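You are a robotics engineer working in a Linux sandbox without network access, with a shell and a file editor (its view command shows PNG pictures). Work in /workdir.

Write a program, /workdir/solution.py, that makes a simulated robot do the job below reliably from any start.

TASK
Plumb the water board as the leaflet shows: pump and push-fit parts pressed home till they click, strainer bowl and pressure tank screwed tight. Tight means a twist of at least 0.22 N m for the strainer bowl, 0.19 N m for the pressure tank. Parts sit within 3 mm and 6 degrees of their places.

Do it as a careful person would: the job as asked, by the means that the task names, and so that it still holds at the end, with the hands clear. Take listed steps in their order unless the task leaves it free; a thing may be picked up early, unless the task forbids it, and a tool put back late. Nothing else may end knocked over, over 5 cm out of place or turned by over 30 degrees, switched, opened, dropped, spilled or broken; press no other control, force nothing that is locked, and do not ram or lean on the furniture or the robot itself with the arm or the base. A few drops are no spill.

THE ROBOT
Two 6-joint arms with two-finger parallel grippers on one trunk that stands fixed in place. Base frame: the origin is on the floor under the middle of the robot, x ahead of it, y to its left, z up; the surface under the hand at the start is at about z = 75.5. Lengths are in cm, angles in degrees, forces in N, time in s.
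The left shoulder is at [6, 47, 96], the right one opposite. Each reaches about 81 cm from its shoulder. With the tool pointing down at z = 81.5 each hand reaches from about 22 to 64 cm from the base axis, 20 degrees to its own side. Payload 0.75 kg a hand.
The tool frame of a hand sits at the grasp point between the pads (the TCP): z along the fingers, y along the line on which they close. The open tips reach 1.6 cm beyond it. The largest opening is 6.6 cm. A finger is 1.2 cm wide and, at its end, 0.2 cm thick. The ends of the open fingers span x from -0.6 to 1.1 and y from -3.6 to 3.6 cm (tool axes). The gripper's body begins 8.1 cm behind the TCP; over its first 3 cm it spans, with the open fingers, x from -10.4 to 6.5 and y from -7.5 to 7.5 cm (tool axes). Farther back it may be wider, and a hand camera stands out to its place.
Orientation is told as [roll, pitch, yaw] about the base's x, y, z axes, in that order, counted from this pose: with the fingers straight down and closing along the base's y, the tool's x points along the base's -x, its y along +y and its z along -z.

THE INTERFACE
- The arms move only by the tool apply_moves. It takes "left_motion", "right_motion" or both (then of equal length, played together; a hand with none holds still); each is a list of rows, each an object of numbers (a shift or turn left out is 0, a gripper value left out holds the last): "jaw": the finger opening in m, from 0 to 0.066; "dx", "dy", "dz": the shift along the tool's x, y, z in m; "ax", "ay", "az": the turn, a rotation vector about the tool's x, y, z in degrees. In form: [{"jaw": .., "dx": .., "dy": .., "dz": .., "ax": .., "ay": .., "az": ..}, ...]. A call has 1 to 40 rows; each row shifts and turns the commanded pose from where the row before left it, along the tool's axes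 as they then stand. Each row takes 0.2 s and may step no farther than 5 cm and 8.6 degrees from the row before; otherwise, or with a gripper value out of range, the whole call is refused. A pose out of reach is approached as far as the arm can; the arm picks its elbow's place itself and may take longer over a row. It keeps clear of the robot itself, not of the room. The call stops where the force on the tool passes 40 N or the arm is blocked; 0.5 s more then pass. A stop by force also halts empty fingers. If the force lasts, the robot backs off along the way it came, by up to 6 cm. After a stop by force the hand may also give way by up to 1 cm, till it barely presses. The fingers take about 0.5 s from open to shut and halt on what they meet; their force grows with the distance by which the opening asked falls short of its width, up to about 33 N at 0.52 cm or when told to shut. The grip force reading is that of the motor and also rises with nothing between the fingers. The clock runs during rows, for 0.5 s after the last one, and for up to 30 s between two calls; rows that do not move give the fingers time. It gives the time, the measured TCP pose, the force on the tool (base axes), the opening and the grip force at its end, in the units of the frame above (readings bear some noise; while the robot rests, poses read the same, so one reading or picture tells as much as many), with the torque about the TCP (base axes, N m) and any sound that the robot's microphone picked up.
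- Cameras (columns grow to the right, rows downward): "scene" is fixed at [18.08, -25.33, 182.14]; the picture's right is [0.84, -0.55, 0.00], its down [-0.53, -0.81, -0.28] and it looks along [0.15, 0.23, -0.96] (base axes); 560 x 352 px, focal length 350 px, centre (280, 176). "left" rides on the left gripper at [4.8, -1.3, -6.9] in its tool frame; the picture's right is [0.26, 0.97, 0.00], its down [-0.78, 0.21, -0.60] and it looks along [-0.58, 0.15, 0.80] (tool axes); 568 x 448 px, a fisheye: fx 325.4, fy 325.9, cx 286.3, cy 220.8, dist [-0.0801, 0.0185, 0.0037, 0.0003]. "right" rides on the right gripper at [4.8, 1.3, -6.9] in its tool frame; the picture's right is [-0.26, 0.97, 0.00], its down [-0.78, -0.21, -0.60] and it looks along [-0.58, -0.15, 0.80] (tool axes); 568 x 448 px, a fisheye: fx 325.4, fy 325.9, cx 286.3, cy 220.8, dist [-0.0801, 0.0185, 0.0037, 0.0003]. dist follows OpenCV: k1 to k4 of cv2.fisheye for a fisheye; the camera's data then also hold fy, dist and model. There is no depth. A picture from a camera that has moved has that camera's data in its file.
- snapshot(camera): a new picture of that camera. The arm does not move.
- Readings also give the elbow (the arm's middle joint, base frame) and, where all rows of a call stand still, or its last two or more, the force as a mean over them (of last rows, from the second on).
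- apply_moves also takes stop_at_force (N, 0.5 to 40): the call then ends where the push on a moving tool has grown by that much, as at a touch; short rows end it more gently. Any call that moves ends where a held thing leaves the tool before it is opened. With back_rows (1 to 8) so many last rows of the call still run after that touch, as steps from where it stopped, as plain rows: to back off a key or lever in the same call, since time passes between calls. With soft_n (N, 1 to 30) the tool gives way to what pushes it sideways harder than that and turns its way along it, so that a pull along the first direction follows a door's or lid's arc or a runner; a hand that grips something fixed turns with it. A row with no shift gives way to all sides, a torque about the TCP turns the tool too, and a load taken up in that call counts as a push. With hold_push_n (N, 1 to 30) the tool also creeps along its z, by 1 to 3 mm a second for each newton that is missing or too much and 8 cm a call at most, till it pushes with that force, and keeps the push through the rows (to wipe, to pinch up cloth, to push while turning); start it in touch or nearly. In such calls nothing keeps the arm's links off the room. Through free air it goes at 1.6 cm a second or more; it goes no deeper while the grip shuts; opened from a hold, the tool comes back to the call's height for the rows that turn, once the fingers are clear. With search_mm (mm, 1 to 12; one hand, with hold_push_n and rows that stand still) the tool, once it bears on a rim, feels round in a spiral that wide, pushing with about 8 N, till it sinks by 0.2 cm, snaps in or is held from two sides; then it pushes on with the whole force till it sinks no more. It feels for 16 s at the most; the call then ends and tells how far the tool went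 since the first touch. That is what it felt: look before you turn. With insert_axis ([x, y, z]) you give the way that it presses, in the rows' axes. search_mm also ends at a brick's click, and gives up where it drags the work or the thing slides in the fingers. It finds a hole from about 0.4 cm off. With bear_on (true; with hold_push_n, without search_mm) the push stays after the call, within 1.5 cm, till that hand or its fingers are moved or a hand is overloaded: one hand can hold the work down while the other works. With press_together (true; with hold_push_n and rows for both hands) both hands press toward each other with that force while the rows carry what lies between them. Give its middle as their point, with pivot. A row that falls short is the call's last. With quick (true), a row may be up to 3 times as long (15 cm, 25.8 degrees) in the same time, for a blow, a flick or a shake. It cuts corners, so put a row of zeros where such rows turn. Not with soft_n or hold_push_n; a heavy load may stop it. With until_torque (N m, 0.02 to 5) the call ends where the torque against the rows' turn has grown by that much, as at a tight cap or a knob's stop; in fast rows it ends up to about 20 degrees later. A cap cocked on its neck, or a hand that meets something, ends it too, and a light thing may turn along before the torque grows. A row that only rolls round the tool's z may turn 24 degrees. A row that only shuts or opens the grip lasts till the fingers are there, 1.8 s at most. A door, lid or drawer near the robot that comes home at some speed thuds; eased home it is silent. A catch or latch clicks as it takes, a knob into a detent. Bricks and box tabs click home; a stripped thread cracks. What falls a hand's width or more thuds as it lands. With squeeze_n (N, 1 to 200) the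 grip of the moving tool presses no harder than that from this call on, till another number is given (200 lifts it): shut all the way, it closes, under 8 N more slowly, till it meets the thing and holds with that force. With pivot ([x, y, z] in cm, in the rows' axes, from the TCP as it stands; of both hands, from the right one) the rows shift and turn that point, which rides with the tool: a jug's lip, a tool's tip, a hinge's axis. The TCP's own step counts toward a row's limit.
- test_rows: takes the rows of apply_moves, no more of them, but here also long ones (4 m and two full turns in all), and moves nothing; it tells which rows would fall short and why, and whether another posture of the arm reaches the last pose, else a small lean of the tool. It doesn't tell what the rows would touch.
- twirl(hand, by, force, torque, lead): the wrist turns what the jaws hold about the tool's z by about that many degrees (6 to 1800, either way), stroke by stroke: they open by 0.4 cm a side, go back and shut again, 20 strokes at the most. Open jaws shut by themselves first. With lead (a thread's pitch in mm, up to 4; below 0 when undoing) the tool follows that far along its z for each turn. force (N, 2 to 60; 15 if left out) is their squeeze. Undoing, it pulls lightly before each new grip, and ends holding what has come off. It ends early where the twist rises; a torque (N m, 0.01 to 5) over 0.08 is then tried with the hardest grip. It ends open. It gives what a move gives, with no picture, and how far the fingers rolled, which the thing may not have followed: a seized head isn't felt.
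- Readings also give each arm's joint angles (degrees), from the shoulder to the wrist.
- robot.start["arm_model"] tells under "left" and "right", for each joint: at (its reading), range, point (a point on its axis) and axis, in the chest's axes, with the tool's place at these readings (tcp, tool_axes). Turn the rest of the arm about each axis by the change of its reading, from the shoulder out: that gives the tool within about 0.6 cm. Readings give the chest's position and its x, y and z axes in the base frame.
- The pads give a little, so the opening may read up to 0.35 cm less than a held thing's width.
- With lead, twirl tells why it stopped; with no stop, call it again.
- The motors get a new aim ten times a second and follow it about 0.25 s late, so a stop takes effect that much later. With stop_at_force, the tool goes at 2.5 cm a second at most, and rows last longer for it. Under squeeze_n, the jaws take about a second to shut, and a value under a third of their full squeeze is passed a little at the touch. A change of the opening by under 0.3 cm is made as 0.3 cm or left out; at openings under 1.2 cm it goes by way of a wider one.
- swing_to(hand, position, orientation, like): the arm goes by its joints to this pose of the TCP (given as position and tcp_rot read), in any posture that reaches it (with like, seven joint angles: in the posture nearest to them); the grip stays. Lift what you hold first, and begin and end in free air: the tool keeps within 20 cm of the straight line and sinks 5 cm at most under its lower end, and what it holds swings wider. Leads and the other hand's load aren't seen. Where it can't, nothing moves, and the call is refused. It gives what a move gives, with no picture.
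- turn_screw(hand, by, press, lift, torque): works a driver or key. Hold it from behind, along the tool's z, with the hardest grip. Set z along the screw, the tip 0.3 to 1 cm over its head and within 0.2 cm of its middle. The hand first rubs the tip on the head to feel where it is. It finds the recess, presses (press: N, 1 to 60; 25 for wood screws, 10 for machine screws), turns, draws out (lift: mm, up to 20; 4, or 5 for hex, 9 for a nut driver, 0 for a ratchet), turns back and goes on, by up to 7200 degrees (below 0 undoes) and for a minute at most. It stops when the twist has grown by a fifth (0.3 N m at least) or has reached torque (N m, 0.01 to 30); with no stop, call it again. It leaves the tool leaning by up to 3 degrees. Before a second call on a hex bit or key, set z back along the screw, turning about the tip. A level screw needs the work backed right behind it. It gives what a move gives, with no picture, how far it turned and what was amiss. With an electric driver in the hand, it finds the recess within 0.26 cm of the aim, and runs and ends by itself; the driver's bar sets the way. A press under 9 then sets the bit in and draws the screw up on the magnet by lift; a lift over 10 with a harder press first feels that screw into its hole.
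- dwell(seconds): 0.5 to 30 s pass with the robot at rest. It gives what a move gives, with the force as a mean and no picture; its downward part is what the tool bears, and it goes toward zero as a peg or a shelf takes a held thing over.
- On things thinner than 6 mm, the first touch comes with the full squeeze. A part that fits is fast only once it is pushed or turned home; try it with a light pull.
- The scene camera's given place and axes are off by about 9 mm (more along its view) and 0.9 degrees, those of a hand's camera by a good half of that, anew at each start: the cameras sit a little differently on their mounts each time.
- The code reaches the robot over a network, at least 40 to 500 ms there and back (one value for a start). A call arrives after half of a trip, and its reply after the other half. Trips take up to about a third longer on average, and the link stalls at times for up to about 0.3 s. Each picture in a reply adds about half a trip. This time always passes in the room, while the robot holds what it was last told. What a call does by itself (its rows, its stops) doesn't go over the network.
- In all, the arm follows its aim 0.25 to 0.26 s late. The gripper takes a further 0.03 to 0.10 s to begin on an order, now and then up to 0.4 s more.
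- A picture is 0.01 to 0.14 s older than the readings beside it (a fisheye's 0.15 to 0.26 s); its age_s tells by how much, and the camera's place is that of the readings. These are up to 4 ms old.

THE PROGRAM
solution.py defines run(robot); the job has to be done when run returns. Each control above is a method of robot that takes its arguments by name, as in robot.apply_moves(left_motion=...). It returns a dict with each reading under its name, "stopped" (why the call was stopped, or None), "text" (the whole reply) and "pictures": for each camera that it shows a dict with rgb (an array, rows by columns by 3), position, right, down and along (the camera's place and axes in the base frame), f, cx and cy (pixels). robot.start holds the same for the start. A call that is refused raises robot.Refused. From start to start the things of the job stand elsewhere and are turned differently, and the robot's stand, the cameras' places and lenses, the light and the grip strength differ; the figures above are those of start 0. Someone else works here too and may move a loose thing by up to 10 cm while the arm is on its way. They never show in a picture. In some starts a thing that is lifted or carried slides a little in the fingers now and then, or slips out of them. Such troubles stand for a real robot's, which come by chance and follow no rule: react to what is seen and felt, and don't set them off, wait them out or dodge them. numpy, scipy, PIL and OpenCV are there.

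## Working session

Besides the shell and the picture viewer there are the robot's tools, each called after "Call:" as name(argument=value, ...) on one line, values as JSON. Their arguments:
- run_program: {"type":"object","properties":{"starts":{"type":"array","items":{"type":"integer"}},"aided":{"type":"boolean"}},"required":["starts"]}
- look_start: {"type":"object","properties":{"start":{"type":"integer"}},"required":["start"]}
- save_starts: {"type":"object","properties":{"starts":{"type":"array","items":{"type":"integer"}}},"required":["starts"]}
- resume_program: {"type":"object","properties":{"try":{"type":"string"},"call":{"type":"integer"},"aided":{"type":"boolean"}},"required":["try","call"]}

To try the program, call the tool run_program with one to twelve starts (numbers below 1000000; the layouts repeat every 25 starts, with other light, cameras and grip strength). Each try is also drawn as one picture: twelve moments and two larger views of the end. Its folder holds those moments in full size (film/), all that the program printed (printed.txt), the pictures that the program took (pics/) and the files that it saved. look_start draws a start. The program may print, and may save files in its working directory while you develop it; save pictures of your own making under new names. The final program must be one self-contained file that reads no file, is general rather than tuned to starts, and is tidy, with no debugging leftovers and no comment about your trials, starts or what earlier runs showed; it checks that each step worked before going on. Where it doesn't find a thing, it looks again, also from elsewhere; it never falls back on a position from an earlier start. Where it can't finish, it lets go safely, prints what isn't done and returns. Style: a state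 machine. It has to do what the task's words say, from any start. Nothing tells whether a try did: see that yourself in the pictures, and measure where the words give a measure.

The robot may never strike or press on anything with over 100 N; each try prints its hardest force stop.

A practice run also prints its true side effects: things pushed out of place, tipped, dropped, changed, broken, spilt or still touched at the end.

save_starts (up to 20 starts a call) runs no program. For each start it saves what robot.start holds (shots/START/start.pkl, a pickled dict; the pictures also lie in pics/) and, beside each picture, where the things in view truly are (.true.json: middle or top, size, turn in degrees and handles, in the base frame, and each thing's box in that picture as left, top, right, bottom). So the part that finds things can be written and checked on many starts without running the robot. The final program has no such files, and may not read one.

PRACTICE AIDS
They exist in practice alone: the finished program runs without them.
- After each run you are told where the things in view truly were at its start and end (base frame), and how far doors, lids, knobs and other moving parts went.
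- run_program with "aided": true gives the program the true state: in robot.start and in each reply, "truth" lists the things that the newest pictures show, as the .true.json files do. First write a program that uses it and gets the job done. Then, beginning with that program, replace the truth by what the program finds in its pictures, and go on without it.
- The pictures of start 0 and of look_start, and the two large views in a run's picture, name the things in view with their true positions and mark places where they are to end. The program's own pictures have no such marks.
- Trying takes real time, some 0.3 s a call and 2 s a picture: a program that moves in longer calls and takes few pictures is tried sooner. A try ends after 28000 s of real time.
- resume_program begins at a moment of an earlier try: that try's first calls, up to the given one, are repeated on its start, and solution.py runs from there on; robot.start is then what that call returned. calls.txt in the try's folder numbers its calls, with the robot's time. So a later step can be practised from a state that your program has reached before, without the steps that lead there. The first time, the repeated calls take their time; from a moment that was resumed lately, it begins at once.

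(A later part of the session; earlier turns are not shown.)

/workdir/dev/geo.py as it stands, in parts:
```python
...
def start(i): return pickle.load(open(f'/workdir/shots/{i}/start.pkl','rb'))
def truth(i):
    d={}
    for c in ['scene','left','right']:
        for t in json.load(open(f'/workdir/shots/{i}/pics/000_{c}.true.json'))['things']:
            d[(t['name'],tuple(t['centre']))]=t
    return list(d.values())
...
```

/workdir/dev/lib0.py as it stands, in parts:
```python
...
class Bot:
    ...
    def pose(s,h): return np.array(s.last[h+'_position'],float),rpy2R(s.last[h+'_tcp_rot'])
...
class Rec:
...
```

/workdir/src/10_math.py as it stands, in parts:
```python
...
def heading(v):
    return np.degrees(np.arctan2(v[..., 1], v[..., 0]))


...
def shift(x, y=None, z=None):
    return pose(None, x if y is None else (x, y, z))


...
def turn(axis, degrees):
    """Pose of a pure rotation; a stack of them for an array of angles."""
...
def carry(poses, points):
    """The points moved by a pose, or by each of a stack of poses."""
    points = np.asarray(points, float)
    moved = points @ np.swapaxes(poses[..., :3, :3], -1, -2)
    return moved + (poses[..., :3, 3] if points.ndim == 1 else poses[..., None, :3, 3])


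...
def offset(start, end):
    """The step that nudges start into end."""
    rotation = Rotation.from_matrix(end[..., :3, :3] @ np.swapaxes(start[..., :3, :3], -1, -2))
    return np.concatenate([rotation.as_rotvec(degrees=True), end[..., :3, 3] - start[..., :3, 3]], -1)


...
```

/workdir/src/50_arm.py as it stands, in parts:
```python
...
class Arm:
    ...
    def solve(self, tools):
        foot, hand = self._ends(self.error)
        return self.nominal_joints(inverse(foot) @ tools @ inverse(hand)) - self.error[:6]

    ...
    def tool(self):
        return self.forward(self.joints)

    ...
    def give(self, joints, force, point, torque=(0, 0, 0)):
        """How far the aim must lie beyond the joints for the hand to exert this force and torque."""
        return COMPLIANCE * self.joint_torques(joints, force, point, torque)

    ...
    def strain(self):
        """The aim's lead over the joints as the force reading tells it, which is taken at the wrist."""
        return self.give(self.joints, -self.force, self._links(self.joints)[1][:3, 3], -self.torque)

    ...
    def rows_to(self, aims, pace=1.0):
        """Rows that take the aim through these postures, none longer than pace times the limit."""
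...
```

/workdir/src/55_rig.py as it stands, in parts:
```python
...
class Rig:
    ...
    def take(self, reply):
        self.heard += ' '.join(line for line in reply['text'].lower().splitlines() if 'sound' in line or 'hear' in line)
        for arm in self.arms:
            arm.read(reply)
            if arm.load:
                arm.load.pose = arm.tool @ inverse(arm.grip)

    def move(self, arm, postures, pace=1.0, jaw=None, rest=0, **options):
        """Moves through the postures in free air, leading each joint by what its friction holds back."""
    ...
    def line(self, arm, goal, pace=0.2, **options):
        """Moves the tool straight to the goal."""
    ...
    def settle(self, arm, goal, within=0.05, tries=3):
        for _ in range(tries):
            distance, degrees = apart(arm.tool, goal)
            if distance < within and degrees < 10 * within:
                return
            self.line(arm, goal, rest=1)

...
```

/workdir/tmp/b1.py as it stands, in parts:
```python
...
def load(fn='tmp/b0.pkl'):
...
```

```bash
cd /workdir; cat src/40_fit.py src/60_eyes.py
```

```text
# ---------------------------------------------------------------- pictures and model fitting

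TONE_AXES = np.array([[1 / 3, 1 / 3, 1 / 3], [1.0, -1.0, 0.0], [-0.7, -0.7, 1.4]]).T


def tone(rgb):
    """Log brightness and two log colour ratios; differences of these don't depend on the light."""
    return np.log(np.asarray(rgb, np.float32) + 14) @ TONE_AXES.astype(np.float32)


class View:
    """A picture with its lens and the pose of its camera."""

    def __init__(self, picture):
        self.rgb = np.ascontiguousarray(picture['rgb'][..., :3])
        self.pose = frame(picture['along'], picture['down'], picture['position'])
        self.focal = np.array([picture['f'], picture.get('fy', picture['f'])], float)
        self.centre = np.array([picture['cx'], picture['cy']], float)
        self.dist = np.array(picture['dist']) if picture.get('model') == 'fisheye' else None
        self.size = np.array(self.rgb.shape[1::-1])
        self.hand, self.blurred = [], {}

    @property
    def position(self):
        return self.pose[:3, 3]

    def _bend(self, theta):
        if self.dist is None:
            return np.tan(np.minimum(theta, 1.5))
        return theta * np.polyval(np.r_[self.dist[::-1], 1], np.minimum(theta, 1.4) ** 2)

    def project(self, points):
        local = (points - self.position) @ self.pose[:3, :3]
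        radius = np.hypot(local[..., 0], local[..., 1]) + 1e-9
        scale = self._bend(np.arctan2(radius, local[..., 2])) / radius
        return local[..., :2] * scale[..., None] * self.focal + self.centre

    def rays(self, pixels):
        flat = (pixels - self.centre) / self.focal
        radius = norm(flat) + 1e-9
        angles = np.linspace(0, 1.4, 400)
        theta = np.interp(radius, self._bend(angles), angles)
        local = np.concatenate([flat * (np.sin(theta) / radius)[..., None], np.cos(theta)[..., None]], -1)
        return local @ self.pose[:3, :3].T

    def shows(self, pixels, margin=4):
        inside = ((pixels > margin) & (pixels < self.size - 1 - margin)).all(-1)
        return inside & (norm(pixels - self.centre) < 0.97 * self.focal[0] - margin)

    def sample(self, pixels, image=None):
        grid = pixels.reshape(-1, pixels.shape[-2], 2).astype(np.float32)
        image = self.rgb.astype(np.float32) if image is None else image
        values = cv2.remap(image, grid, None, cv2.INTER_LINEAR, borderMode=cv2.BORDER_REPLICATE)
        return values.reshape(pixels.shape[:-1] + image.shape[2:])

    def tones(self, blur):
        if blur not in self.blurred:
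            self.blurred = {blur: cv2.GaussianBlur(tone(self.rgb), (0, 0), blur * 0.6)}
        return self.blurred[blur]

    def on_level(self, pixels, z):
        """Where the rays through these pixels meet the height z."""
        rays = self.rays(pixels)
        return self.position + rays * ((z - self.position[2]) / np.minimum(rays[..., 2], -1e-3))[..., None]


class Outline:
    """The edges of a body that should show in a view, with the colours on their two sides."""

    def __init__(self, view, body, others, hidden_by_hand=True):
        self.view, self.body = view, body
        scene = [body] + [b for b in [*others, *view.hand * hidden_by_hand] if b is not body and b.pose is not None]
        local, tangents, steps, trust = body.shape.edges(carry(inverse(body.pose), view.position))
        points = carry(body.pose, local)
        pixels = view.project(points)
        along = (view.project(points + 0.01 * tangents @ body.pose[:3, :3].T) - pixels) * 100
        normals = unit(along)[:, ::-1] * (1, -1)
        weights = trust * np.minimum(norm(along) * steps / 5, 1)
        keep = np.flatnonzero(view.shows(pixels) & (weights > 0.02))
        probes = pixels[keep] + np.array([0, -1.0, 1.0])[:, None, None] * normals[keep]
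        rays = view.rays(probes)
        rays[0] = unit(points[keep] - view.position)
        depth, colour, backing, index = cast(scene, view.position, rays.reshape(-1, 3))
        tones = tone(colour.reshape(3, -1, 3)[1:])
        own = index.reshape(3, -1)[1:] == 0
        good = ((depth[:len(keep)] > norm(points[keep] - view.position) - 0.03) & own.any(0)
                & (norm(tones[0] - tones[1]) > 0.12) & (backing.reshape(3, -1)[1:] >= 0).all(0))
        keep = keep[good]
        self.local, self.normals, self.weights = local[keep], normals[keep], weights[keep]
        self.tones, self.own = tones[:, good], own[:, good]

    def __len__(self):
        return len(self.local)

    def thin(self, count):
        """Keeps about so many samples, of equal weight."""
        total = np.cumsum(self.weights)
        keep = np.searchsorted(total, (np.arange(count) + 0.5) / count * total[-1])
        keep, self.weights = np.unique(keep, return_counts=True)
        self.local, self.normals = self.local[keep], self.normals[keep]
        self.tones, self.own = self.tones[:, keep], self.own[:, keep]

    def points(self):
        return carry(self.body.pose, self.local)

    def likeness(self, before, after):
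        """How well the tones on the two sides of an edge agree with the model, from 0 to 1."""
        expected = self.tones[0] - self.tones[1]
        size = norm(expected)
        seen = before - after
        strength = dot(seen, expected / size[:, None])
        score = np.clip(strength / np.clip(0.4 * size, 0.1, 0.45), 0, 1) * (strength / (norm(seen) + 1e-6)) ** 2
        for side, tones, own in zip((before, after), self.tones, self.own):
            spread = np.where(own, 0.35, 0.7) + 0.3 * norm(tones[:, 1:])
            score = score * np.exp(-0.5 * (norm(side[..., 1:] - tones[:, 1:]) / spread) ** 2)
        return score

    def search(self, reach):
        """Finds the candidate edges on a line across each sample."""
        self.pixels = self.view.project(self.points())
        steps = np.arange(-reach - 3, reach + 4.0)
        line = self.pixels + steps[:, None, None] * self.normals
        sideways = self.normals[:, ::-1] * (1, -1)
        profile = self.view.sample(np.stack([line - sideways, line, line + sideways])).mean(0)
        tones = tone(profile)
        score = self.likeness((tones[:-6] + 2 * tones[1:-5]) / 3, (2 * tones[5:-1] + tones[6:]) / 3)
        slope = norm(2 * (profile[3:-1] - profile[1:-3]) + 0.5 * (profile[4:] - profile[:-4]))
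        left, here, right = slope[:-2], slope[1:-1], slope[2:]
        fine = 0.5 * (left - right) / np.minimum(left - 2 * here + right, -1e-6)
        self.offsets = steps[3:-3, None] + np.clip(fine, -0.5, 0.5)
        self.scores = np.where((here >= left) & (here > right) & self.view.shows(line[3:-3], 2), score, 0)

    def match(self, spread):
        """Residual in pixels, weight and gradient by the point's position, for each sample."""
        points = self.points()
        pixels = self.view.project(points)
        misses = self.offsets - dot(pixels - self.pixels, self.normals)
        merit = self.scores * np.exp(-0.5 * (misses / spread) ** 2)
        best = merit.argmax(0), np.arange(len(self))
        gradient = dot(self.view.project(points + 0.01 * np.eye(3)[:, None]) - pixels, self.normals).T * 100
        share = merit[best] / (merit.sum(0) + 0.15)
        self.found = np.minimum(2 * merit[best], 1)
        return misses[best], self.weights * share, gradient, points


class Fit:
    """Moves free cameras and bodies till the models' edges lie on the pictures' edges.

    free maps each thing to the information matrix that ties it to the pose it starts from.
    """

    def __init__(self, views, bodies, free, others=(), spreads=(10, 5, 2.5, 1.3), anchors=None):
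        self.things = list(free)
        self.anchors = {thing: thing.pose.copy() for thing in free} | (anchors or {})
        self.free = free
        scene = list(bodies) + [b for b in others if b not in bodies]
        for spread in spreads:
            self.outlines = [Outline(view, body, scene) for view in views for body in bodies
                             if view in free or body in free]
            self.outlines = [o for o in self.outlines if len(o)]
            for outline in self.outlines:
                outline.search(int(2 * spread) + 2)
            for factor in (1, 0.85, 0.7, 0.7):
                self._step(max(spread * factor, 1.2))

    def _step(self, spread):
        size = 6 * len(self.things)
        self.seen, pull = np.zeros((size, size)), np.zeros(size)
        for outline in self.outlines:
            misses, weights, gradient, points = outline.match(spread)
            jacobian = np.zeros((len(outline), size))
            for thing, sign in ((outline.body, 1), (outline.view, -1)):
                if thing in self.free:
                    at = 6 * self.things.index(thing)
                    jacobian[:, at:at + 3] = sign * np.radians(np.cross(points - thing.position, gradient))
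                    jacobian[:, at + 3:at + 6] = sign * gradient
            weighted = jacobian.T * weights / (0.8 * spread) ** 2
            self.seen += weighted @ jacobian
            pull += weighted @ misses
        self.information = self.seen.copy()
        for i, thing in enumerate(self.things):
            block = slice(6 * i, 6 * i + 6)
            self.information[block, block] += self.free[thing]
            pull[block] += self.free[thing] @ offset(thing.pose, self.anchors[thing])
        for thing, step in zip(self.things, np.linalg.solve(self.information, pull).reshape(-1, 6)):
            thing.pose = nudged(thing.pose, step)

    def support(self, body=None, view=None):
        """Share of the expected edges that were found, and the number found."""
        chosen = [o for o in self.outlines if body in (None, o.body) and view in (None, o.view)]
        found = sum(o.weights @ o.found for o in chosen)
        return found / (sum(o.weights.sum() for o in chosen) + 1e-6), found

    def covariance(self, thing):
        at = 6 * self.things.index(thing)
        return np.linalg.inv(self.information)[at:at + 6, at:at + 6]


def edge_scores(outline, pixels, blur):
    """Mean likeness of the outline at each of a stack of pixel positions."""
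    image = outline.view.tones(blur)
    sides = [outline.view.sample(pixels + side * blur * outline.normals, image) for side in (-1, 1)]
    score = outline.likeness(*sides) * outline.view.shows(pixels)
    return score @ outline.weights / outline.weights.sum()
# ---------------------------------------------------------------- looking and calibrating

LEVEL = stiffness((0.01, 0.01, 10), (3, 3, 0.003))          # a thing that may only slide and turn on its support


def best_pose(view, body, others, poses, blur, samples=160):
    """Scores of a stack of poses of the body, judged by the edges that it shows at its own pose."""
    outline = Outline(view, body, others, hidden_by_hand=False)
    if len(outline) < 8:
        return np.zeros(len(poses))
    outline.thin(samples)
    return np.concatenate([edge_scores(outline, view.project(carry(chunk, outline.local)), blur)
                           for chunk in np.array_split(poses, len(poses) // 1500 + 1)])


class Eyes:
    """Takes pictures, and learns from them where the cameras and the hands truly are."""

    def __init__(self, rig):
        self.rig = rig
        self.board = Body('board', board_shape())
        self.sightings = []

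    def view(self, arm, picture=None):
        """A new picture of an arm's camera, placed by the arm's calibration."""
        view = View(picture or self.rig.robot.snapshot(camera=arm.side)['pictures'][arm.side])
        arm.joints = arm.nominal_joints(view.pose @ inverse(arm.stated_mount))
        if arm.load:
            arm.load.pose = arm.tool @ inverse(arm.grip)
        view.arm, view.joints, view.width = arm, arm.joints, arm.width
        self.place(view)
        return view

    @staticmethod
    def place(view, camera=None):
        arm = view.arm
        view.pose = arm.forward(view.joints) @ arm.mount if camera is None else camera
        view.hand = finger_bodies(view.pose @ inverse(arm.mount), view.width)

    def fit_mount(self, view, search=False):
        """Corrects the camera's place on the hand by the outline of the open fingers."""
        arm = view.arm
        fingers, view.pose, view.hand = finger_bodies(np.eye(4), view.width), arm.mount, []
        if search:
            steps = np.array(list(itertools.product(np.arange(-1.2, 1.21, 0.1), np.arange(-1.1, 1.11, 0.1),
                                                    np.arange(-1.2, 1.21, 0.3))))
            scores = sum(best_pose(view, finger, fingers, translations(-steps) @ finger.pose, 3) for finger in fingers)
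            view.pose = shift(steps[(scores - 0.02 * dot(steps, steps)).argmax()]) @ arm.mount
        fit = Fit([view], fingers, {view: arm.mount_information}, anchors={view: arm.mount}, spreads=(5, 2.5, 1.5))
        if fit.support()[0] > 0.5:
            arm.mount, arm.mount_information = view.pose, arm.mount_information + 0.2 * fit.seen
        self.place(view)

    def find_board(self, view):
        """Searches the whole working area for the board."""
        board, found = self.board, []
        board.pose = shift(48, 0, BOARD_TOP)
        places = translations([(x, y, BOARD_TOP) for x in np.arange(36, 60.1, 1) for y in np.arange(-22, 20.1, 1)])
        tip = view.arm.forward(view.joints)[:3, 3]
        poses = np.concatenate([turn_about(tip, Z, yaw) @ places for yaw in (-8, -4, 0, 4, 8)])
        scores = best_pose(view, board, [], poses, 7)
        for _ in range(5):
            board.pose = poses[scores.argmax()]
            scores[norm(poses[:, :3, 3] - board.position) < 2.5] = 0
            fit = Fit([view], [board], {board: stiffness(3, 1.5)}, spreads=(16, 10, 6, 3, 1.5))
            found.append((fit.support()[1] * (fit.support()[0] > 0.5), board.pose))
        count, seen = max(found, key=lambda item: item[0])
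        board.pose = shift(*seen[:2, 3], BOARD_TOP) @ turn(Z, heading(seen[:3, 0]))
        if count < 60:
            board.pose = None
            return False
        self.place(view, board.pose @ inverse(seen) @ view.pose)
        return self.sight(view, rough=False)

    def sight(self, view, rough=True):
        """Notes where the camera is by the board, to calibrate the arm by."""
        if rough:
            tip = view.arm.forward(view.joints)[:3, 3]
            steps = np.array(list(itertools.product(np.arange(-6, 6.1, 1.2), np.arange(-6, 6.1, 1.2), range(-8, 9, 2))))
            turns = np.array([nudged(shift(tip), np.r_[step, 0, 0, 0]) for step in steps]) @ shift(-tip)
            scores = best_pose(view, self.board, [], turns @ self.board.pose, 5) - 2e-4 * dot(steps, steps)
            self.place(view, inverse(turns[scores.argmax()]) @ view.pose)
        fit = Fit([view], [self.board], {view: stiffness(2, 1)}, self.rig.bodies,
                  spreads=(12, 7, 4, 2, 1.3) if rough else (5, 2.5, 1.3))
        share, count = fit.support()
        self.place(view, view.pose)
        if share < 0.5 or count < 50:
            return False
        self.note(view, fit.seen)
        return True

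    def note(self, view, information):
        floor = np.linalg.inv(stiffness(0.1, 0.04))
        information = np.linalg.solve(np.eye(6) + information @ floor, information)
        self.sightings.append((view.arm, view.joints, inverse(self.board.pose) @ view.pose,
                               (information + information.T) / 2))

    def calibrate(self, move_board):
        """Finds the errors of both arms, and the board's place, that best explain all sightings."""
        arms, size = self.rig.arms, len(ERROR_SPREAD)
        spread = np.r_[ERROR_SPREAD, ERROR_SPREAD, np.full(3, 10 if move_board else 1e-4)]
        owners, joints, cameras, informations = (np.array(column) for column in zip(*self.sightings))

        def board_at(x):
            return nudged(self.board.pose, np.r_[0, 0, x[-1], x[-3:-1], 0])

        def misses(x):
            expected = np.zeros(cameras.shape)
            for arm, error in zip(arms, x[:2 * size].reshape(2, size)):
                expected[owners == arm] = arm.forward(joints[owners == arm], error) @ arm.mount
            return offset(expected, board_at(x) @ cameras)

        x = np.r_[arms[0].error, arms[1].error, 0, 0, 0]
        for _ in range(4 if move_board else 1):
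            here = misses(x)
            jacobian = np.stack([(misses(x + 1e-3 * e) - here) / 1e-3 for e in np.eye(len(x))], -1)
            weights = informations / np.sqrt(1 + np.einsum('ni,nij,nj->n', here, informations, here) / 12)[:, None, None]
            matrix = np.einsum('nia,nij,njb->ab', jacobian, weights, jacobian, optimize=True) + np.diag(spread ** -2)
            x = x - np.linalg.solve(matrix, np.einsum('nia,nij,nj->a', jacobian, weights, here) + x / spread ** 2)
        arms[0].error, arms[1].error = x[:2 * size].reshape(2, size)
        self.board.pose = board_at(x)
        return misses(np.r_[x[:-3], 0, 0, 0])
```

```bash
cd /workdir; cat dev/S.py dev/geo.py dev/lib0.py dev/build.py; cat tmp/b0.py tmp/t1.py tmp/v.py; cat solution.py
```

```text
import os; os.environ['OPENBLAS_NUM_THREADS']='1'
import glob as _g
for _f in sorted(_g.glob('/workdir/src/*.py')): exec(compile(open(_f).read(),_f,'exec'))
import pickle,json,time,sys
from geo import save,tile,start,truth,calls
np.set_printoptions(precision=2,suppress=True,linewidth=200)
def draw(view,outlines,s=1,crop=None,flip=True,text=None):
    im=cv2.resize(view.rgb,None,fx=s,fy=s,interpolation=cv2.INTER_CUBIC)
    for o in outlines:
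        if o.view is not view: continue
        f=getattr(o,'found',np.ones(len(o)))
        for p,k in zip(view.project(o.points()),f):
            cv2.circle(im,tuple(int(v) for v in ((p+.5)*s-.5)*16),16 if s>1.5 else 8,(0,255,0) if k>.5 else (255,0,255),-1,cv2.LINE_AA,4)
    if crop is not None:
        c,r=crop; c=np.clip(c,r,view.size-r); im=im[int((c[1]-r)*s):int((c[1]+r)*s),int((c[0]-r)*s):int((c[0]+r)*s)]
    if flip and view.dist is not None: im=im[::-1,::-1].copy()
    if text is not None: cv2.putText(im,str(text),(4,18),0,.55,(255,255,0),2)
    return im
def render(view,bodies,step=1):
    u,v=np.meshgrid(np.arange(0,view.size[0],step),np.arange(0,view.size[1],step))
    d,c,t,i=cast(bodies+view.hand,view.position,view.rays(np.stack([u,v],-1).reshape(-1,2).astype(float)))
    return c.reshape(u.shape+(3,)).astype(np.uint8)
import numpy as np, cv2, json, pickle
from scipy.spatial.transform import Rotation as Rot
def camR(c): return np.array([c['right'],c['down'],c['along']],float).T
def proj(c,P,R=None,p=None):
    R=camR(c) if R is None else R; p=np.array(c['position']) if p is None else p
    q=(np.asarray(P,float)-p)@R
    if c.get('model')=='fisheye':
        r=np.hypot(q[...,0],q[...,1])+1e-12; th=np.arctan2(r,q[...,2]); k=c['dist']; t2=th*th
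        d=th*(1+t2*(k[0]+t2*(k[1]+t2*(k[2]+t2*k[3]))))/r
        return np.stack([c['f']*d*q[...,0]+c['cx'],c['fy']*d*q[...,1]+c['cy']],-1)
    return np.stack([c['f']*q[...,0]/q[...,2]+c['cx'],c['f']*q[...,1]/q[...,2]+c['cy']],-1)
def ortho(c,z,x0,x1,y0,y1,s):
    xs=np.arange(x1,x0,-1/s); ys=np.arange(y1,y0,-1/s)
    P=np.stack(np.broadcast_arrays(xs[:,None],ys[None,:],z),-1)
    uv=proj(c,P).astype(np.float32)
    return cv2.remap(c['rgb'],uv[...,0],uv[...,1],cv2.INTER_CUBIC)
def start(i): return pickle.load(open(f'/workdir/shots/{i}/start.pkl','rb'))
def truth(i):
    d={}
    for c in ['scene','left','right']:
        for t in json.load(open(f'/workdir/shots/{i}/pics/000_{c}.true.json'))['things']:
            d[(t['name'],tuple(t['centre']))]=t
    return list(d.values())
def save(name,im): cv2.imwrite(name,np.ascontiguousarray(im[...,::-1]))
def tile(ims,n):
    h=max(i.shape[0] for i in ims); w=max(i.shape[1] for i in ims)
    out=np.zeros((h*((len(ims)+n-1)//n),w*n,3),np.uint8)
    for k,i in enumerate(ims): out[k//n*h:k//n*h+i.shape[0],k%n*w:k%n*w+i.shape[1]]=i
    return out
def calls(run):
    out=[]; f=open(f'/workdir/runs/{run}/calls.pkl','rb')
    try:
        while True: out.append(pickle.load(f))
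    except Exception: return out
import numpy as np, time, os, json, pickle
from scipy.spatial.transform import Rotation as Rot
R0=np.diag([-1.,1,-1])
def rx(a): return Rot.from_euler('x',a,degrees=True).as_matrix()
def ry(a): return Rot.from_euler('y',a,degrees=True).as_matrix()
def rz(a): return Rot.from_euler('z',a,degrees=True).as_matrix()
def rpy2R(r): return Rot.from_euler('xyz',r,degrees=True).as_matrix()@R0
def R2rpy(R): return Rot.from_matrix(R@R0).as_euler('xyz',degrees=True)
SH={'left':np.array([6,47,96.]),'right':np.array([6,-47,96.])}
SG={'left':-1,'right':1}
L1=np.hypot(30,6);L2=30.;L3=19.97;E0=np.degrees(np.arctan2(30,6));C=ry(-90)@R0
def fk(h,q):
    s=SG[h]; A=rz(s*q[0]); e=SH[h]+A@ry(q[1]-E0)@[L1,0,0]; B=A@ry(q[1]+q[2]-90)
    w=e+B@[L2,0,0]; R=B@rx(s*q[3])@ry(q[4])@rx(s*q[5])@C
    return w+L3*R[:,2],R
def ik(h,p,R):
    s=SG[h]; w=p-L3*R[:,2]-SH[h]; hd=np.degrees(np.arctan2(w[1],w[0])); d=np.linalg.norm(w)
    if d>60.3: return None
    el=np.degrees(np.arcsin(w[2]/d)); a=np.degrees(np.arccos((L1*L1+d*d-L2*L2)/(2*L1*d))); b=np.degrees(np.arccos((L2*L2+d*d-L1*L1)/(2*L2*d)))
    q2=E0-el-a; q4=90-q2-(el-b)
    M=(rz(hd)@ry(q2+q4-90)).T@R@C.T
    e=Rot.from_matrix(M).as_euler('XYX',degrees=True)
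    return np.array([s*hd,q2,q4,s*e[0],e[1],s*e[2]])
def tilted(h,p,tilt,roll=0,hd=None):
    if hd is None: hd=np.degrees(np.arctan2(p[1]-SH[h][1],p[0]-SH[h][0]))
    return rz(hd)@ry(-tilt)@R0@rz(roll)
class Bot:
    def __init__(s,robot):
        s.r=robot; s.last=robot.start; s.log=[]
        s.cmd={h:s.pose(h) for h in('left','right')}
    def pose(s,h): return np.array(s.last[h+'_position'],float),rpy2R(s.last[h+'_tcp_rot'])
    def rows(s,p0,R0_,p1,R1,step=4.0,ang=8.0,nmin=1):
        rv=Rot.from_matrix(R0_.T@R1).as_rotvec()
        n=max(nmin,int(np.ceil(np.linalg.norm(p1-p0)/step)),int(np.ceil(np.degrees(np.linalg.norm(rv))/ang)))
        out=[];R=R0_
        for i in range(n):
            d=R.T@(p1-p0)/n/100; a=np.degrees(rv)/n
            out.append(dict(dx=d[0],dy=d[1],dz=d[2],ax=a[0],ay=a[1],az=a[2]))
            R=R@Rot.from_rotvec(rv/n).as_matrix()
        return [{k:float(v) for k,v in r.items()} for r in out]
    def go(s,h,p,R,jaw=None,frm='meas',step=4.0,still=0,**kw):
        p0,Rs=s.pose(h) if frm=='meas' else s.cmd[h]
        rows=s.rows(p0,Rs,np.array(p,float),R,step)+[{}]*still
        if jaw is not None: rows[0]['jaw']=jaw/100
        t=time.time()
        s.last=s.r.apply_moves(**{h+'_motion':rows},**kw)
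        s.cmd[h]=(np.array(p,float),R)
        q,Q=s.pose(h)
        print(f'go {h} {np.round(p,2)} err {np.round(q-p,2)} {np.round(Rot.from_matrix(Q@R.T).as_rotvec(degrees=True),1)} F{s.last[h+"_contact_force"]} w={s.last[h+"_width"]} st={s.last["stopped"]} t={s.last["time"]} real={time.time()-t:.1f}',[ (k,v) for k,v in s.last.items() if 'reach' in k or 'sound' in k])
        return s.last
    def snap(s,h,tag=''):
        r=s.r.snapshot(camera=h); c=r['pictures'][h]
        d={k:v for k,v in s.last.items() if k not in('pictures','text')}
        s.log.append(dict(tag=tag,hand=h,cam=c,read=d,truth=r.get('truth')))
        pickle.dump(s.log,open('log.pkl','wb'))
        return c
class Rec:
    def __init__(s,robot):
        s._r=robot; s.start=robot.start; s.Refused=robot.Refused; s.f=open('calls.pkl','wb'); pickle.dump(('start',{},robot.start),s.f)
    def __getattr__(s,n):
        def f(**kw):
            r=getattr(s._r,n)(**kw); pickle.dump((n,kw,r),s.f); s.f.flush(); return r
        return f
import glob,sys,os
def text(): return '\n\n'.join(open(f).read().rstrip('\n')+'\n' for f in sorted(glob.glob('/workdir/src/*.py')))
if __name__=='__main__': open(sys.argv[1] if len(sys.argv)>1 else '/workdir/solution.py','w').write(text())
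import sys; sys.path.insert(0,'dev')
from models import *
sh=Lazy(P)
def bodies_from(T):
    B=[]; rack=None
    def add(k,ps): b=Body(k,sh[k],ps[0]); b.key=k; b.alts=ps; B.append(b)
    for t in T:
        n=t['name']; c=np.array(t['centre']); yw=t['yaw']; h=t['size'][2]/2
        up=lambda dy=90:shift(c)@turn(Z,yw+dy)@shift(0,0,-h)
        lying=lambda:[shift(c)@turn(Z,yw+a)@turn(Y,90)@shift(0,0,-h) for a in(0,90,180,270)]
        if n=='parts board':
            k='rack' if t['size'][1]>20 else 'holder'; add(k,[shift(c[0],c[1],76.2)@turn(Z,yw+90)])
            if k=='rack': rack=B[-1]
        elif 'pump' in n: add('pump',[up()@shift(0,-.45,0)])
        elif 'link' in n: k=n.split()[0]; add(k,[up(90 if k=='long' else 0)] if t['tilt']<45 else lying())
        elif 'valve' in n: add(n.split('-')[0]+' valve',[up()@shift(.75,0,0)])
        elif 'riser' in n: add('red riser',[up()])
        elif n!='leaflet': add(n.split()[-1],[up()] if t['tilt']<45 else lying())
    for b in B:
        if 'riser' in b.key:
            y=carry(inverse(rack.pose),b.position)[1]; b.key=b.name=('blue','green','red')[int(round(y/5.2))+1]+' riser'; b.shape=sh[b.key]
    return B
if __name__=='__main__':
  out={}
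  for s in (0,4,11,24):
    L=pickle.load(open(f'runs/006_start{s}/log.pkl','rb')); d={}
    for l in L:
        for t in l['truth']: d.setdefault((t['name'],tuple(t['centre']) if t['name'] in('riser pipe','parts board') else 0),t)
    B=bodies_from(d.values()); st=start(s); M={h:calib(st['pictures'][h],st,h) for h in('left','right')}
    V=[]
    for l in L:
        v=View(l['cam']); h=l['hand']; v.tool=toolpose(l['read'],h); v.pose=v.tool@M[h]; v.h=h; v.mount=M[h]; v.q=np.array(l['read'][h+'_joint angles'])[[0,1,3,4,5,6]]; V.append(v)
    def hands(v):
        T=v.pose@inverse(v.mount); v.hand=[Body('f',FING[k],T@shift(0,k*3.3,0)) for k in(1,-1)]
    ringp=[b for b in B if b.key=='ring'][0].position
    bd=Body('board',sh['board'],shift(round(ringp[0]+5),ringp[1]-33,75.5)); bd.key='board'; bd.alts=[bd.pose]
    if s==24: bd.pose=shift(48,-15,75.5)
    B.append(bd)
    sure=[b for b in B if len(b.alts)==1 and b.key!='bowl']
    for it in range(2):
      for v in V:
        v.pose=v.tool@v.mount; hands(v); v.sc=coarse(v,sure,v.tool[:3,3]-v.tool[:3,2]*4,rot=9,step=1.2,blur=5); hands(v)
        f=Fit([v],sure,{v:stiffness(2,1)},spreads=(12,8,5,3,2)); v.sup=f.support()[0]; hands(v); v.ol=f.outlines
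      good=[v for v in V if v.sup>.4]
      an={v:v.tool@v.mount for v in good}
      f=Fit(good,sure,{**{v:stiffness(3,1) for v in good},bd:stiffness((.01,.01,3),(3,3,.02))},spreads=(10,8,5,3,2),anchors=an)
      print(s,np.round([v.sup for v in V],2),bd.position,heading(bd.pose[:3,0]))
      for b in B:
        if len(b.alts)>1 and it==0:
            r=[]
            for a in b.alts:
                b.pose=a.copy(); ff=Fit(good,[b],{b:stiffness(5,.5)},B,spreads=(8,4,2)); r.append(ff.support()[0])
            b.pose=b.alts[np.argmax(r)]; print(b.key,np.round(r,2))
      sure=[b for b in B if b.key!='bowl']
    save(f'tmp/b{s}.png',tile([draw(v,v.ol,text=i) for i,v in enumerate(V)][:15],4))
    out[s]=dict(V=[(v.pose,v.tool,v.mount,v.q,v.h,v.sup) for v in V],B=[(b.key,b.pose) for b in B])
  pickle.dump(out,open('tmp/b0.pkl','wb'))
import sys; sys.path.insert(0,'dev')
from S import *
class R: pass
for s in eval(sys.argv[1]):
    r=R(); r.start=start(s); rig=Rig(r); e=Eyes(rig); t=time.time(); V=[]
    for a in rig.arms:
        v=e.view(a,r.start['pictures'][a.side]); e.fit_mount(v,True); V.append(v)
    ok=e.find_board(V[1]); t1=time.time()-t
    if ok:
        e.calibrate(True); e.place(V[0]); ok2=e.sight(V[0]); e.calibrate(True)
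        print(s,e.board.position,heading(e.board.pose[:3,0]).round(1),ok2,round(t1,1),round(time.time()-t,1),r.start['right_position'])
    else: print(s,'not found')
import sys; sys.path.insert(0,'dev')
from geo import *
L=pickle.load(open(f'runs/{sys.argv[1]}/log.pkl','rb'))
idx=eval(sys.argv[2]); n=int(sys.argv[3]); s=float(sys.argv[4]) if len(sys.argv)>4 else 1
ims=[]
for i in idx:
    im=cv2.resize(L[i]['cam']['rgb'][::-1,::-1],None,fx=s,fy=s,interpolation=cv2.INTER_CUBIC); cv2.putText(im,str(i),(5,25),0,.8,(255,255,0),2); ims.append(im)
save('tmp/m.png',tile(ims,n))
import sys; sys.path.insert(0,'/workdir/dev')
from lib0 import *
import lib0
lib0.print=lambda *a:print(*a,file=open('out.txt','a'))
def run(robot):
    robot=Rec(robot); b=Bot(robot); rng=np.random.default_rng(int(robot.start['left_position'][0]*100))
    def g(h,p,t,roll=0,hd=None,**k):
        p=np.array(p,float); R=tilted(h,p,t,roll,hd); assert ik(h,p,R) is not None; b.go(h,p,R,frm='cmd',**k)
    g('right',[50,-35,95],0); g('left',[55,45,90],0)
    for j in (6.6,4.5,2.5,1.2,0):
        rows=[{'jaw':j/100}]+[{}]*3
        b.last=robot.apply_moves(left_motion=rows,right_motion=rows); b.snap('left','jaw'); b.snap('right','jaw')
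    rows=[{'jaw':.066}]; b.last=robot.apply_moves(left_motion=rows,right_motion=rows)
    g('left',[35,30,98],45,0,-80); g('right',[35,-12,92],0,0,0)
    g('left',[35,6,100],55,0,-80)
    for hd in (0,45,90,135,180):
        g('right',[35,-12,92],0,0,hd,still=2); b.snap('left','side')
    g('right',[35,-12,92],0,0,90,still=2,jaw=0); b.snap('left','side')
    g('left',[35,30,98],45,0,-80)
    g('right',[35,-30,98],20,0,jaw=6.6)
    P={}
    for k in range(36):
        rows={}
        for h in SH:
            p0,R0_=b.cmd[h]
            while True:
                if k%6==0:
                    p=np.array([rng.uniform(30,62),SG[h]*-rng.uniform(22,35),rng.uniform(95,99)]); R=tilted(h,p,rng.uniform(0,50),rng.uniform(-40,40))
                else:
                    s=[0,.15,.3,.6,1.2,.3][k%6]
                    p=p0+rng.normal(size=3)*s; R=Rot.from_rotvec(rng.normal(size=3)*s*1.5,degrees=True).as_matrix()@R0_
                if ik(h,p,R) is not None: break
            rows[h]=b.rows(p0,R0_,p,R); b.cmd[h]=(p,R)
        n=max(len(r) for r in rows.values())
        b.last=robot.apply_moves(**{h+'_motion':r+[{}]*(n-len(r)) for h,r in rows.items()})
        if k%4==0: b.last=robot.dwell(seconds=.5)
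```

View /workdir/start0/pics/000_scene.png

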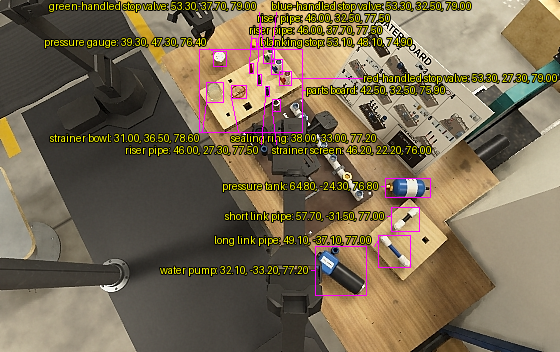

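```bash
cd /workdir; python3 -c "
import pickle
s=pickle.load(open('shots/0/start.pkl','rb'))
print(s.keys()); print(s['text'])
"; ls shots/0 shots/0/pics; cat shots/0/pics/000_scene.true.json | head -c 5000
```

```text
dict_keys(['stopped', 'text', 'time', 'left_position', 'left_tcp_rot', 'left_contact_force', 'left_ft_torque', 'left_width', 'left_gripper_force', 'left_joint angles', 'left_elbow', 'right_position', 'right_tcp_rot', 'right_contact_force', 'right_ft_torque', 'right_width', 'right_gripper_force', 'right_joint angles', 'right_elbow', 'chest position', 'chest axes', 'pictures', 'arm_model'])
time: 0.0
left_position: [32.4, 35.25, 109.23]
left_tcp_rot: [0.2, 0.4, 0.0]
left_contact_force: [-0.1, -0.2, -0.2]
left_ft_torque: [-0.02, 0.03, -0.03]
left_width: 6.6
left_gripper_force: 0.1
left_joint angles: [24.0, -12.8, 0.0, 97.7, 0.0, 95.5, 24.0]
left_elbow: [5.3, 47.29, 126.61]
right_position: [35.26, -2.63, 97.07]
right_tcp_rot: [-0.8, 0.5, 0.1]
right_contact_force: [1.1, 0.7, 0.5]
right_ft_torque: [0.03, 0.02, -0.01]
right_width: 6.6
right_gripper_force: 0.2
right_joint angles: [56.6, 39.0, 0.0, 48.3, 0.0, 93.7, 56.4]
right_elbow: [18.9, -27.41, 115.6]
chest position: [0.01, 0.0, 95.99]
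chest axes: [[1.0, 0.0, 0.0], [0.0, 1.0, 0.0], [0.0, 0.0, 1.0]]
shots/0:
pics
start.pkl

shots/0/pics:
000_left.json
000_left.png
000_left.true.json
000_right.json
000_right.png
000_right.true.json
000_scene.json
000_scene.png
000_scene.true.json
{"time_s": 0.0, "things": [{"name": "sealing ring", "centre": [38.0, 33.0, 77.2], "size": [5.0, 5.0, 0.4], "yaw": -90.0, "tilt": 0, "foot_top_z": [77.0, 77.4], "box": [231, 85, 246, 98]}, {"name": "strainer screen", "centre": [46.2, 22.2, 76.0], "size": [2.4, 2.4, 4.0], "yaw": -139.0, "tilt": 0, "foot_top_z": [74.0, 78.0], "box": [272, 99, 280, 111]}, {"name": "water pump", "centre": [32.1, -33.2, 77.2], "size": [15.6, 11.2, 6.4], "yaw": -70.0, "tilt": 0, "foot_top_z": [74.0, 80.4], "box": [315, 246, 366, 295]}, {"name": "strainer bowl", "centre": [31.0, 36.5, 78.6], "size": [5.2, 5.2, 4.8], "yaw": -90.0, "tilt": 0, "foot_top_z": [76.2, 81.0], "box": [206, 82, 223, 102]}, {"name": "long link pipe", "centre": [49.1, -37.1, 77.0], "size": [11.1, 2.1, 5.1], "yaw": -83.0, "tilt": 0, "foot_top_z": [74.5, 79.6], "box": [378, 235, 410, 267]}, {"name": "short link pipe", "centre": [57.7, -31.5, 77.0], "size": [2.1, 9.6, 5.1], "yaw": -83.0, "tilt": 0, "foot_top_z": [74.5, 79.6], "box": [391, 207, 419, 231]}, {"name": "pressure tank", "centre": [64.8, -24.3, 76.8], "size": [5.6, 5.6, 13.4], "yaw": -35.0, "tilt": 90, "foot_top_z": [74.0, 79.6], "box": [385, 178, 430, 197]}, {"name": "pressure gauge", "centre": [39.3, 47.3, 76.4], "size": [4.2, 4.2, 4.7], "yaw": -74.0, "tilt": 0, "foot_top_z": [74.0, 78.7], "box": [213, 51, 226, 66]}, {"name": "blanking stop", "centre": [53.1, 48.1, 74.9], "size": [1.8, 1.8, 3.3], "yaw": 56.0, "tilt": 90, "foot_top_z": [74.0, 75.8], "box": [251, 38, 256, 48]}, {"name": "riser pipe", "centre": [46.0, 27.3, 77.5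], "size": [1.2, 1.2, 6.2], "yaw": -90.0, "tilt": 0, "foot_top_z": [74.4, 80.6], "box": [265, 86, 269, 96]}, {"name": "riser pipe", "centre": [46.0, 37.7, 77.5], "size": [1.2, 1.2, 6.2], "yaw": -90.0, "tilt": 0, "foot_top_z": [74.4, 80.6], "box": [249, 63, 253, 73]}, {"name": "riser pipe", "centre": [46.0, 32.5, 77.5], "size": [1.2, 1.2, 6.2], "yaw": -90.0, "tilt": 0, "foot_top_z": [74.4, 80.6], "box": [257, 74, 261, 85]}, {"name": "blue-handled stop valve", "centre": [53.3, 32.5, 79.0], "size": [3.0, 3.5, 5.6], "yaw": -90.0, "tilt": 0, "foot_top_z": [76.2, 81.8], "box": [271, 59, 282, 74]}, {"name": "red-handled stop valve", "centre": [53.3, 27.3, 79.0], "size": [3.0, 3.5, 5.6], "yaw": -90.0, "tilt": 0, "foot_top_z": [76.2, 81.8], "box": [279, 71, 291, 85]}, {"name": "green-handled stop valve", "centre": [53.3, 37.7, 79.0], "size": [3.0, 3.5, 5.6], "yaw": -90.0, "tilt": 0, "foot_top_z": [76.2, 81.8], "box": [263, 48, 274, 63]}, {"name": "parts board", "centre": [42.5, 32.5, 75.9], "size": [17.0, 31.0, 3.8], "yaw": -90.0, "tilt": 0, "foot_top_z": [74.0, 77.8], "box": [199, 49, 302, 132]}]}
```

```bash
cd /workdir; python3 tmp/v.py 006_start0 "range(0,27,2)" 4 0.8; ls runs/006_start0 runs/007_start0; cat runs/007_start0/calls.txt | head -20
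```

```text
runs/006_start0:
calls.txt
film
film.png
log.pkl
pics
printed.txt
solution.py

runs/007_start0:
calls.pkl
calls.txt
film
film.png
log.pkl
out.txt
pics
printed.txt
solution.py
1 2.4 s apply_moves
2 4.5 s apply_moves
3 5.9 s apply_moves
4 6.0 s snapshot
5 6.0 s snapshot
6 7.6 s apply_moves
7 7.7 s snapshot
8 7.8 s snapshot
9 9.6 s apply_moves
10 9.6 s snapshot
11 9.7 s snapshot
12 11.3 s apply_moves
13 11.4 s snapshot
14 11.5 s snapshot
15 13.2 s apply_moves
16 13.2 s snapshot
17 13.3 s snapshot
18 14.5 s apply_moves
19 17.3 s apply_moves
20 19.3 s apply_moves
```

View /workdir/tmp/m.png

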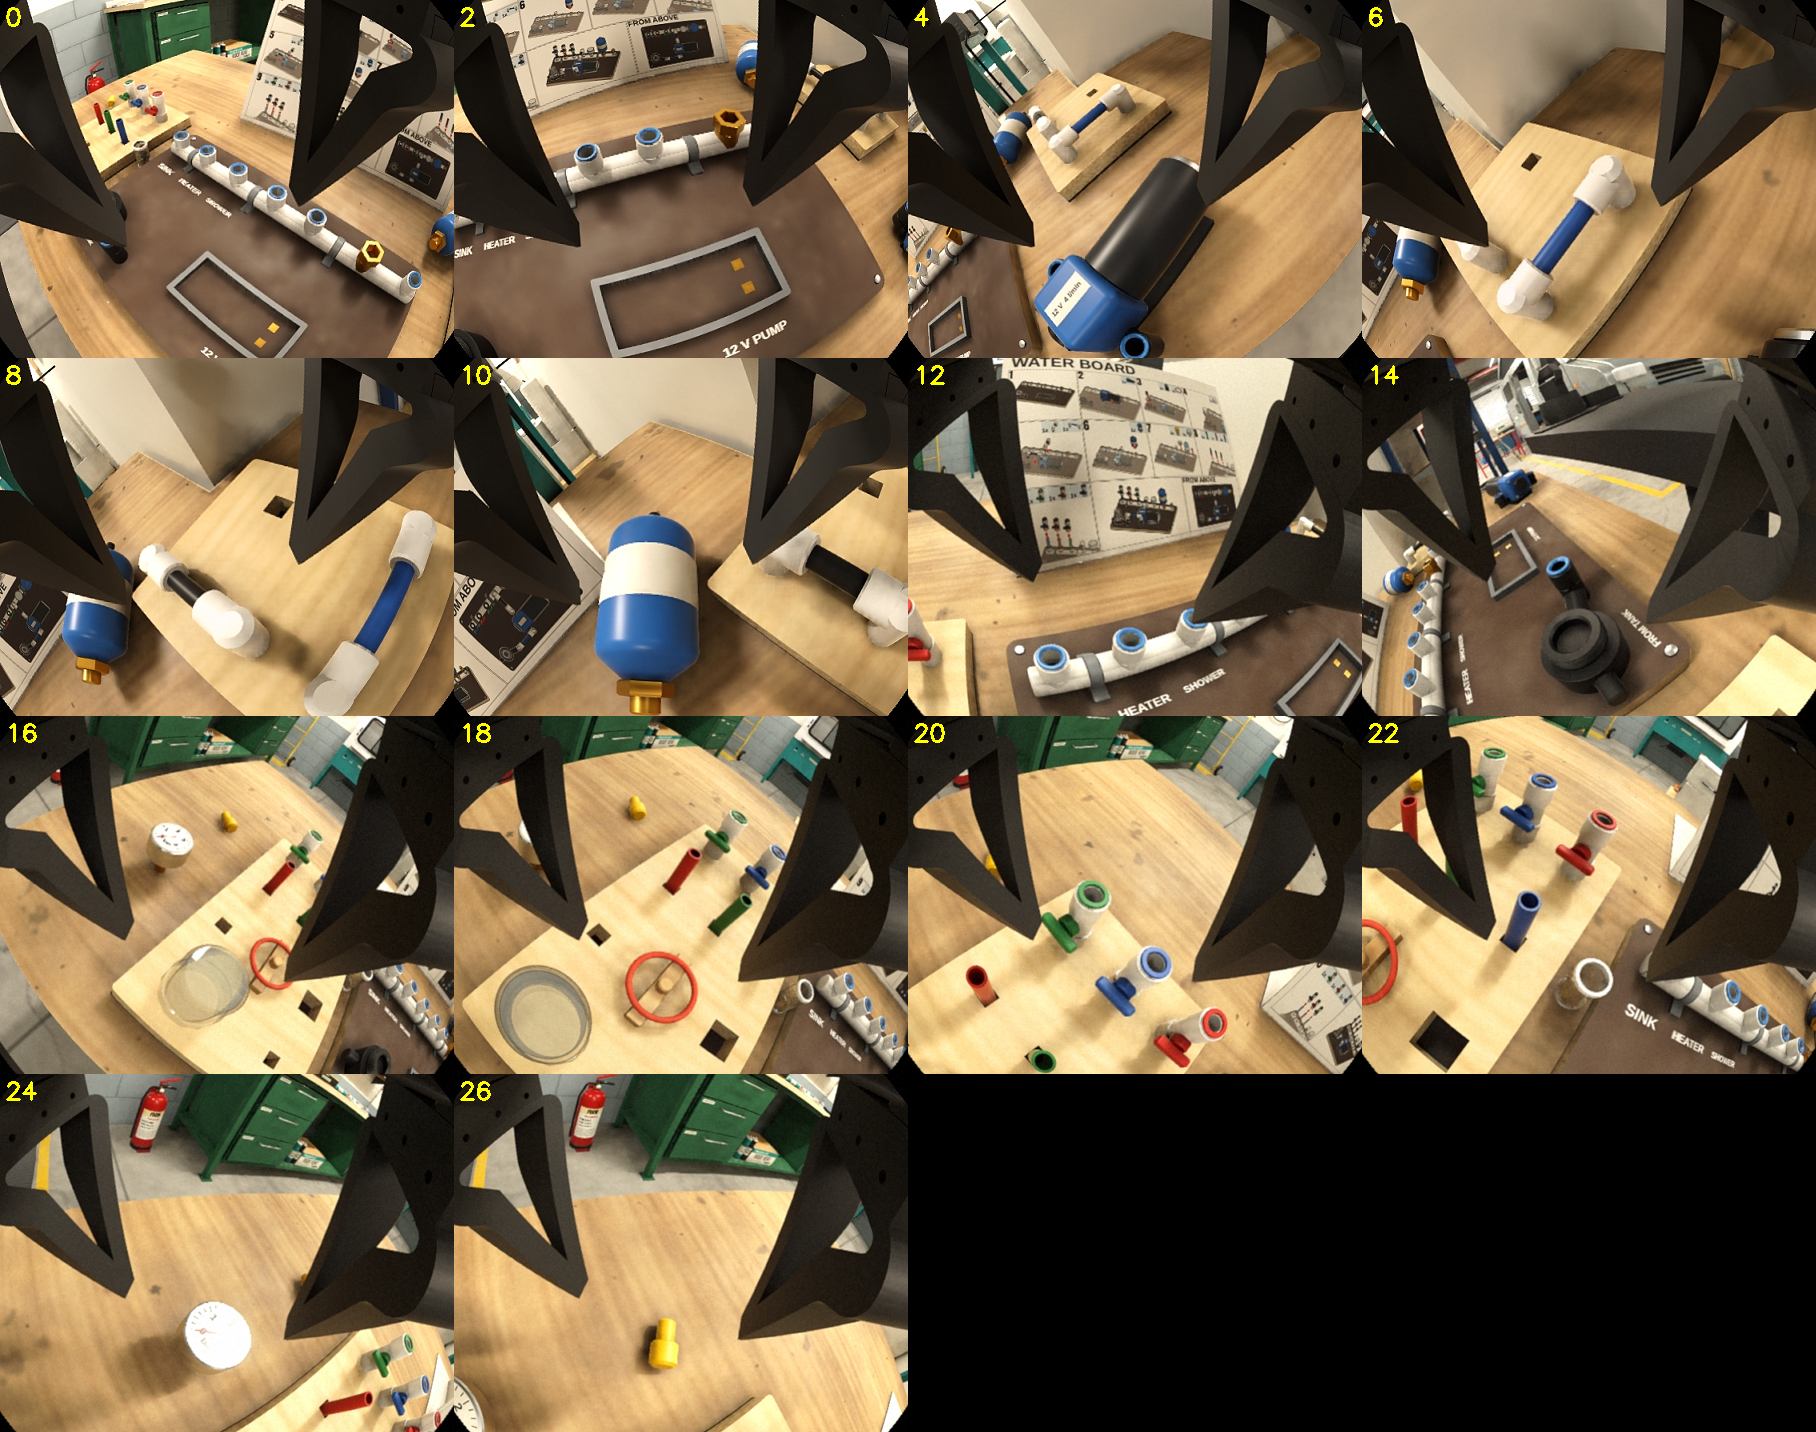

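```bash
cd /workdir; cat > solution.py <<'EOF'
import sys; sys.path.insert(0,'/workdir/dev')
from S import *
from lib0 import Rec
F=open('out.txt','w')
def log(*a): print(*a,file=F,flush=True)
def run(robot):
    robot=Rec(robot); rig=Rig(robot); a=rig.right
    def show(tag,st=None):
        log(tag,'pos',a.tool[:3,3],'aim-q',a.aim-a.joints,'strain',a.strain(),'F',a.force,'T',a.torque,st)
    def T(p,tilt): 
        p=np.array(p,float); return shift(p)@turn(Z,heading(p-a.shoulder))@turn(Y,-tilt)@pose(FINGERS_DOWN)
    def raw(aim,**k):
        rows=a.rows_to([aim],.5)+[{}]
        r=robot.apply_moves(right_motion=rows,**k); rig.take(r); return r['stopped']
    rig.move(a,[a.solve(T((50,-12,90),25))],jaw=0); show('over')
    for z in (82,80,79.5,79):
        g=T((50,-12,z),25); rig.line(a,g); show('line'); log('  err',offset(g,a.tool))
    for d in ((.2,0,0),(0,.2,0),(-.1,-.1,0),(0,0,-.2),(0,0,.2),(.05,0,0),(0,0,-.3)):
        g=shift(d)@g; rig.line(a,g); log(d,'  err',offset(g,a.tool)); rig.settle(a,g); log('    settled',offset(g,a.tool))
    for z in np.arange(78.5,75.4,-.5):
        g=T((50,-12,z),25); rig.line(a,g); show('down %.1f'%z)
        if a.tool[2,3]>z+.3: break
    q0=a.joints.copy(); base=q0+a.lag(q0,0); tip=carry(a.tool,(0.4,0,1.6))
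    for f in (5,10,15,20,25,30,20,10):
        st=raw(base+a.give(q0,-f*Z,tip)); show('press %d'%f,st)
    r=robot.dwell(seconds=2); rig.take(r); show('dwell')
    for f in ((3,0,-15),(-3,0,-15),(2,-3,-15),(-2,3,-15),(0,0,-15)):
        st=raw(base+a.give(q0,np.array(f),tip)); show('side %s'%(f,),st)
    for f in (30,36,42,50):
        st=raw(base+a.give(q0,-f*Z,tip)); show('press %d'%f,st)
        if st: break
    log(robot._r.dwell(seconds=1)['text'])
    r=robot.apply_moves(right_motion=[{}]*2); rig.take(r); show('still')
    a.aim=a.joints+a.lag(a.joints,0)+a.strain()
    g=T((50,-12,82),25); rig.line(a,g); show('up'); log('  err',offset(g,a.tool))
    g=T((50,-12,78),25); rig.line(a,g); show('down'); log('  err',offset(g,a.tool))
    ax=[float(v) for v in a.tool[:3,:3].T@-Z]
    try:
        r=robot.apply_moves(right_motion=[{}]*10,hold_push_n=20,insert_axis=ax,search_mm=3); rig.take(r); show('search',r['stopped']); log(r['text'])
    except robot.Refused as e: log('refused',e)
    r=robot.apply_moves(right_motion=[{}]*2); rig.take(r); show('still')
    r=robot.apply_moves(right_motion=[{'dz':-.02}]*2); rig.take(r); show('back 4')
    r=robot.apply_moves(right_motion=[{'dz':-.02}]*2); rig.take(r); show('back 4')
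EOF
python3 -c "
import sys; sys.path.insert(0,'dev')
from geo import *
for i in (0,1,2): print([t['centre'] for t in truth(i) if 'ring' in t['name']])
"
```

```text
[[38.0, 33.0, 77.2]]
[[45.2, 32.1, 77.2]]
[[49.8, 26.8, 77.2]]
```

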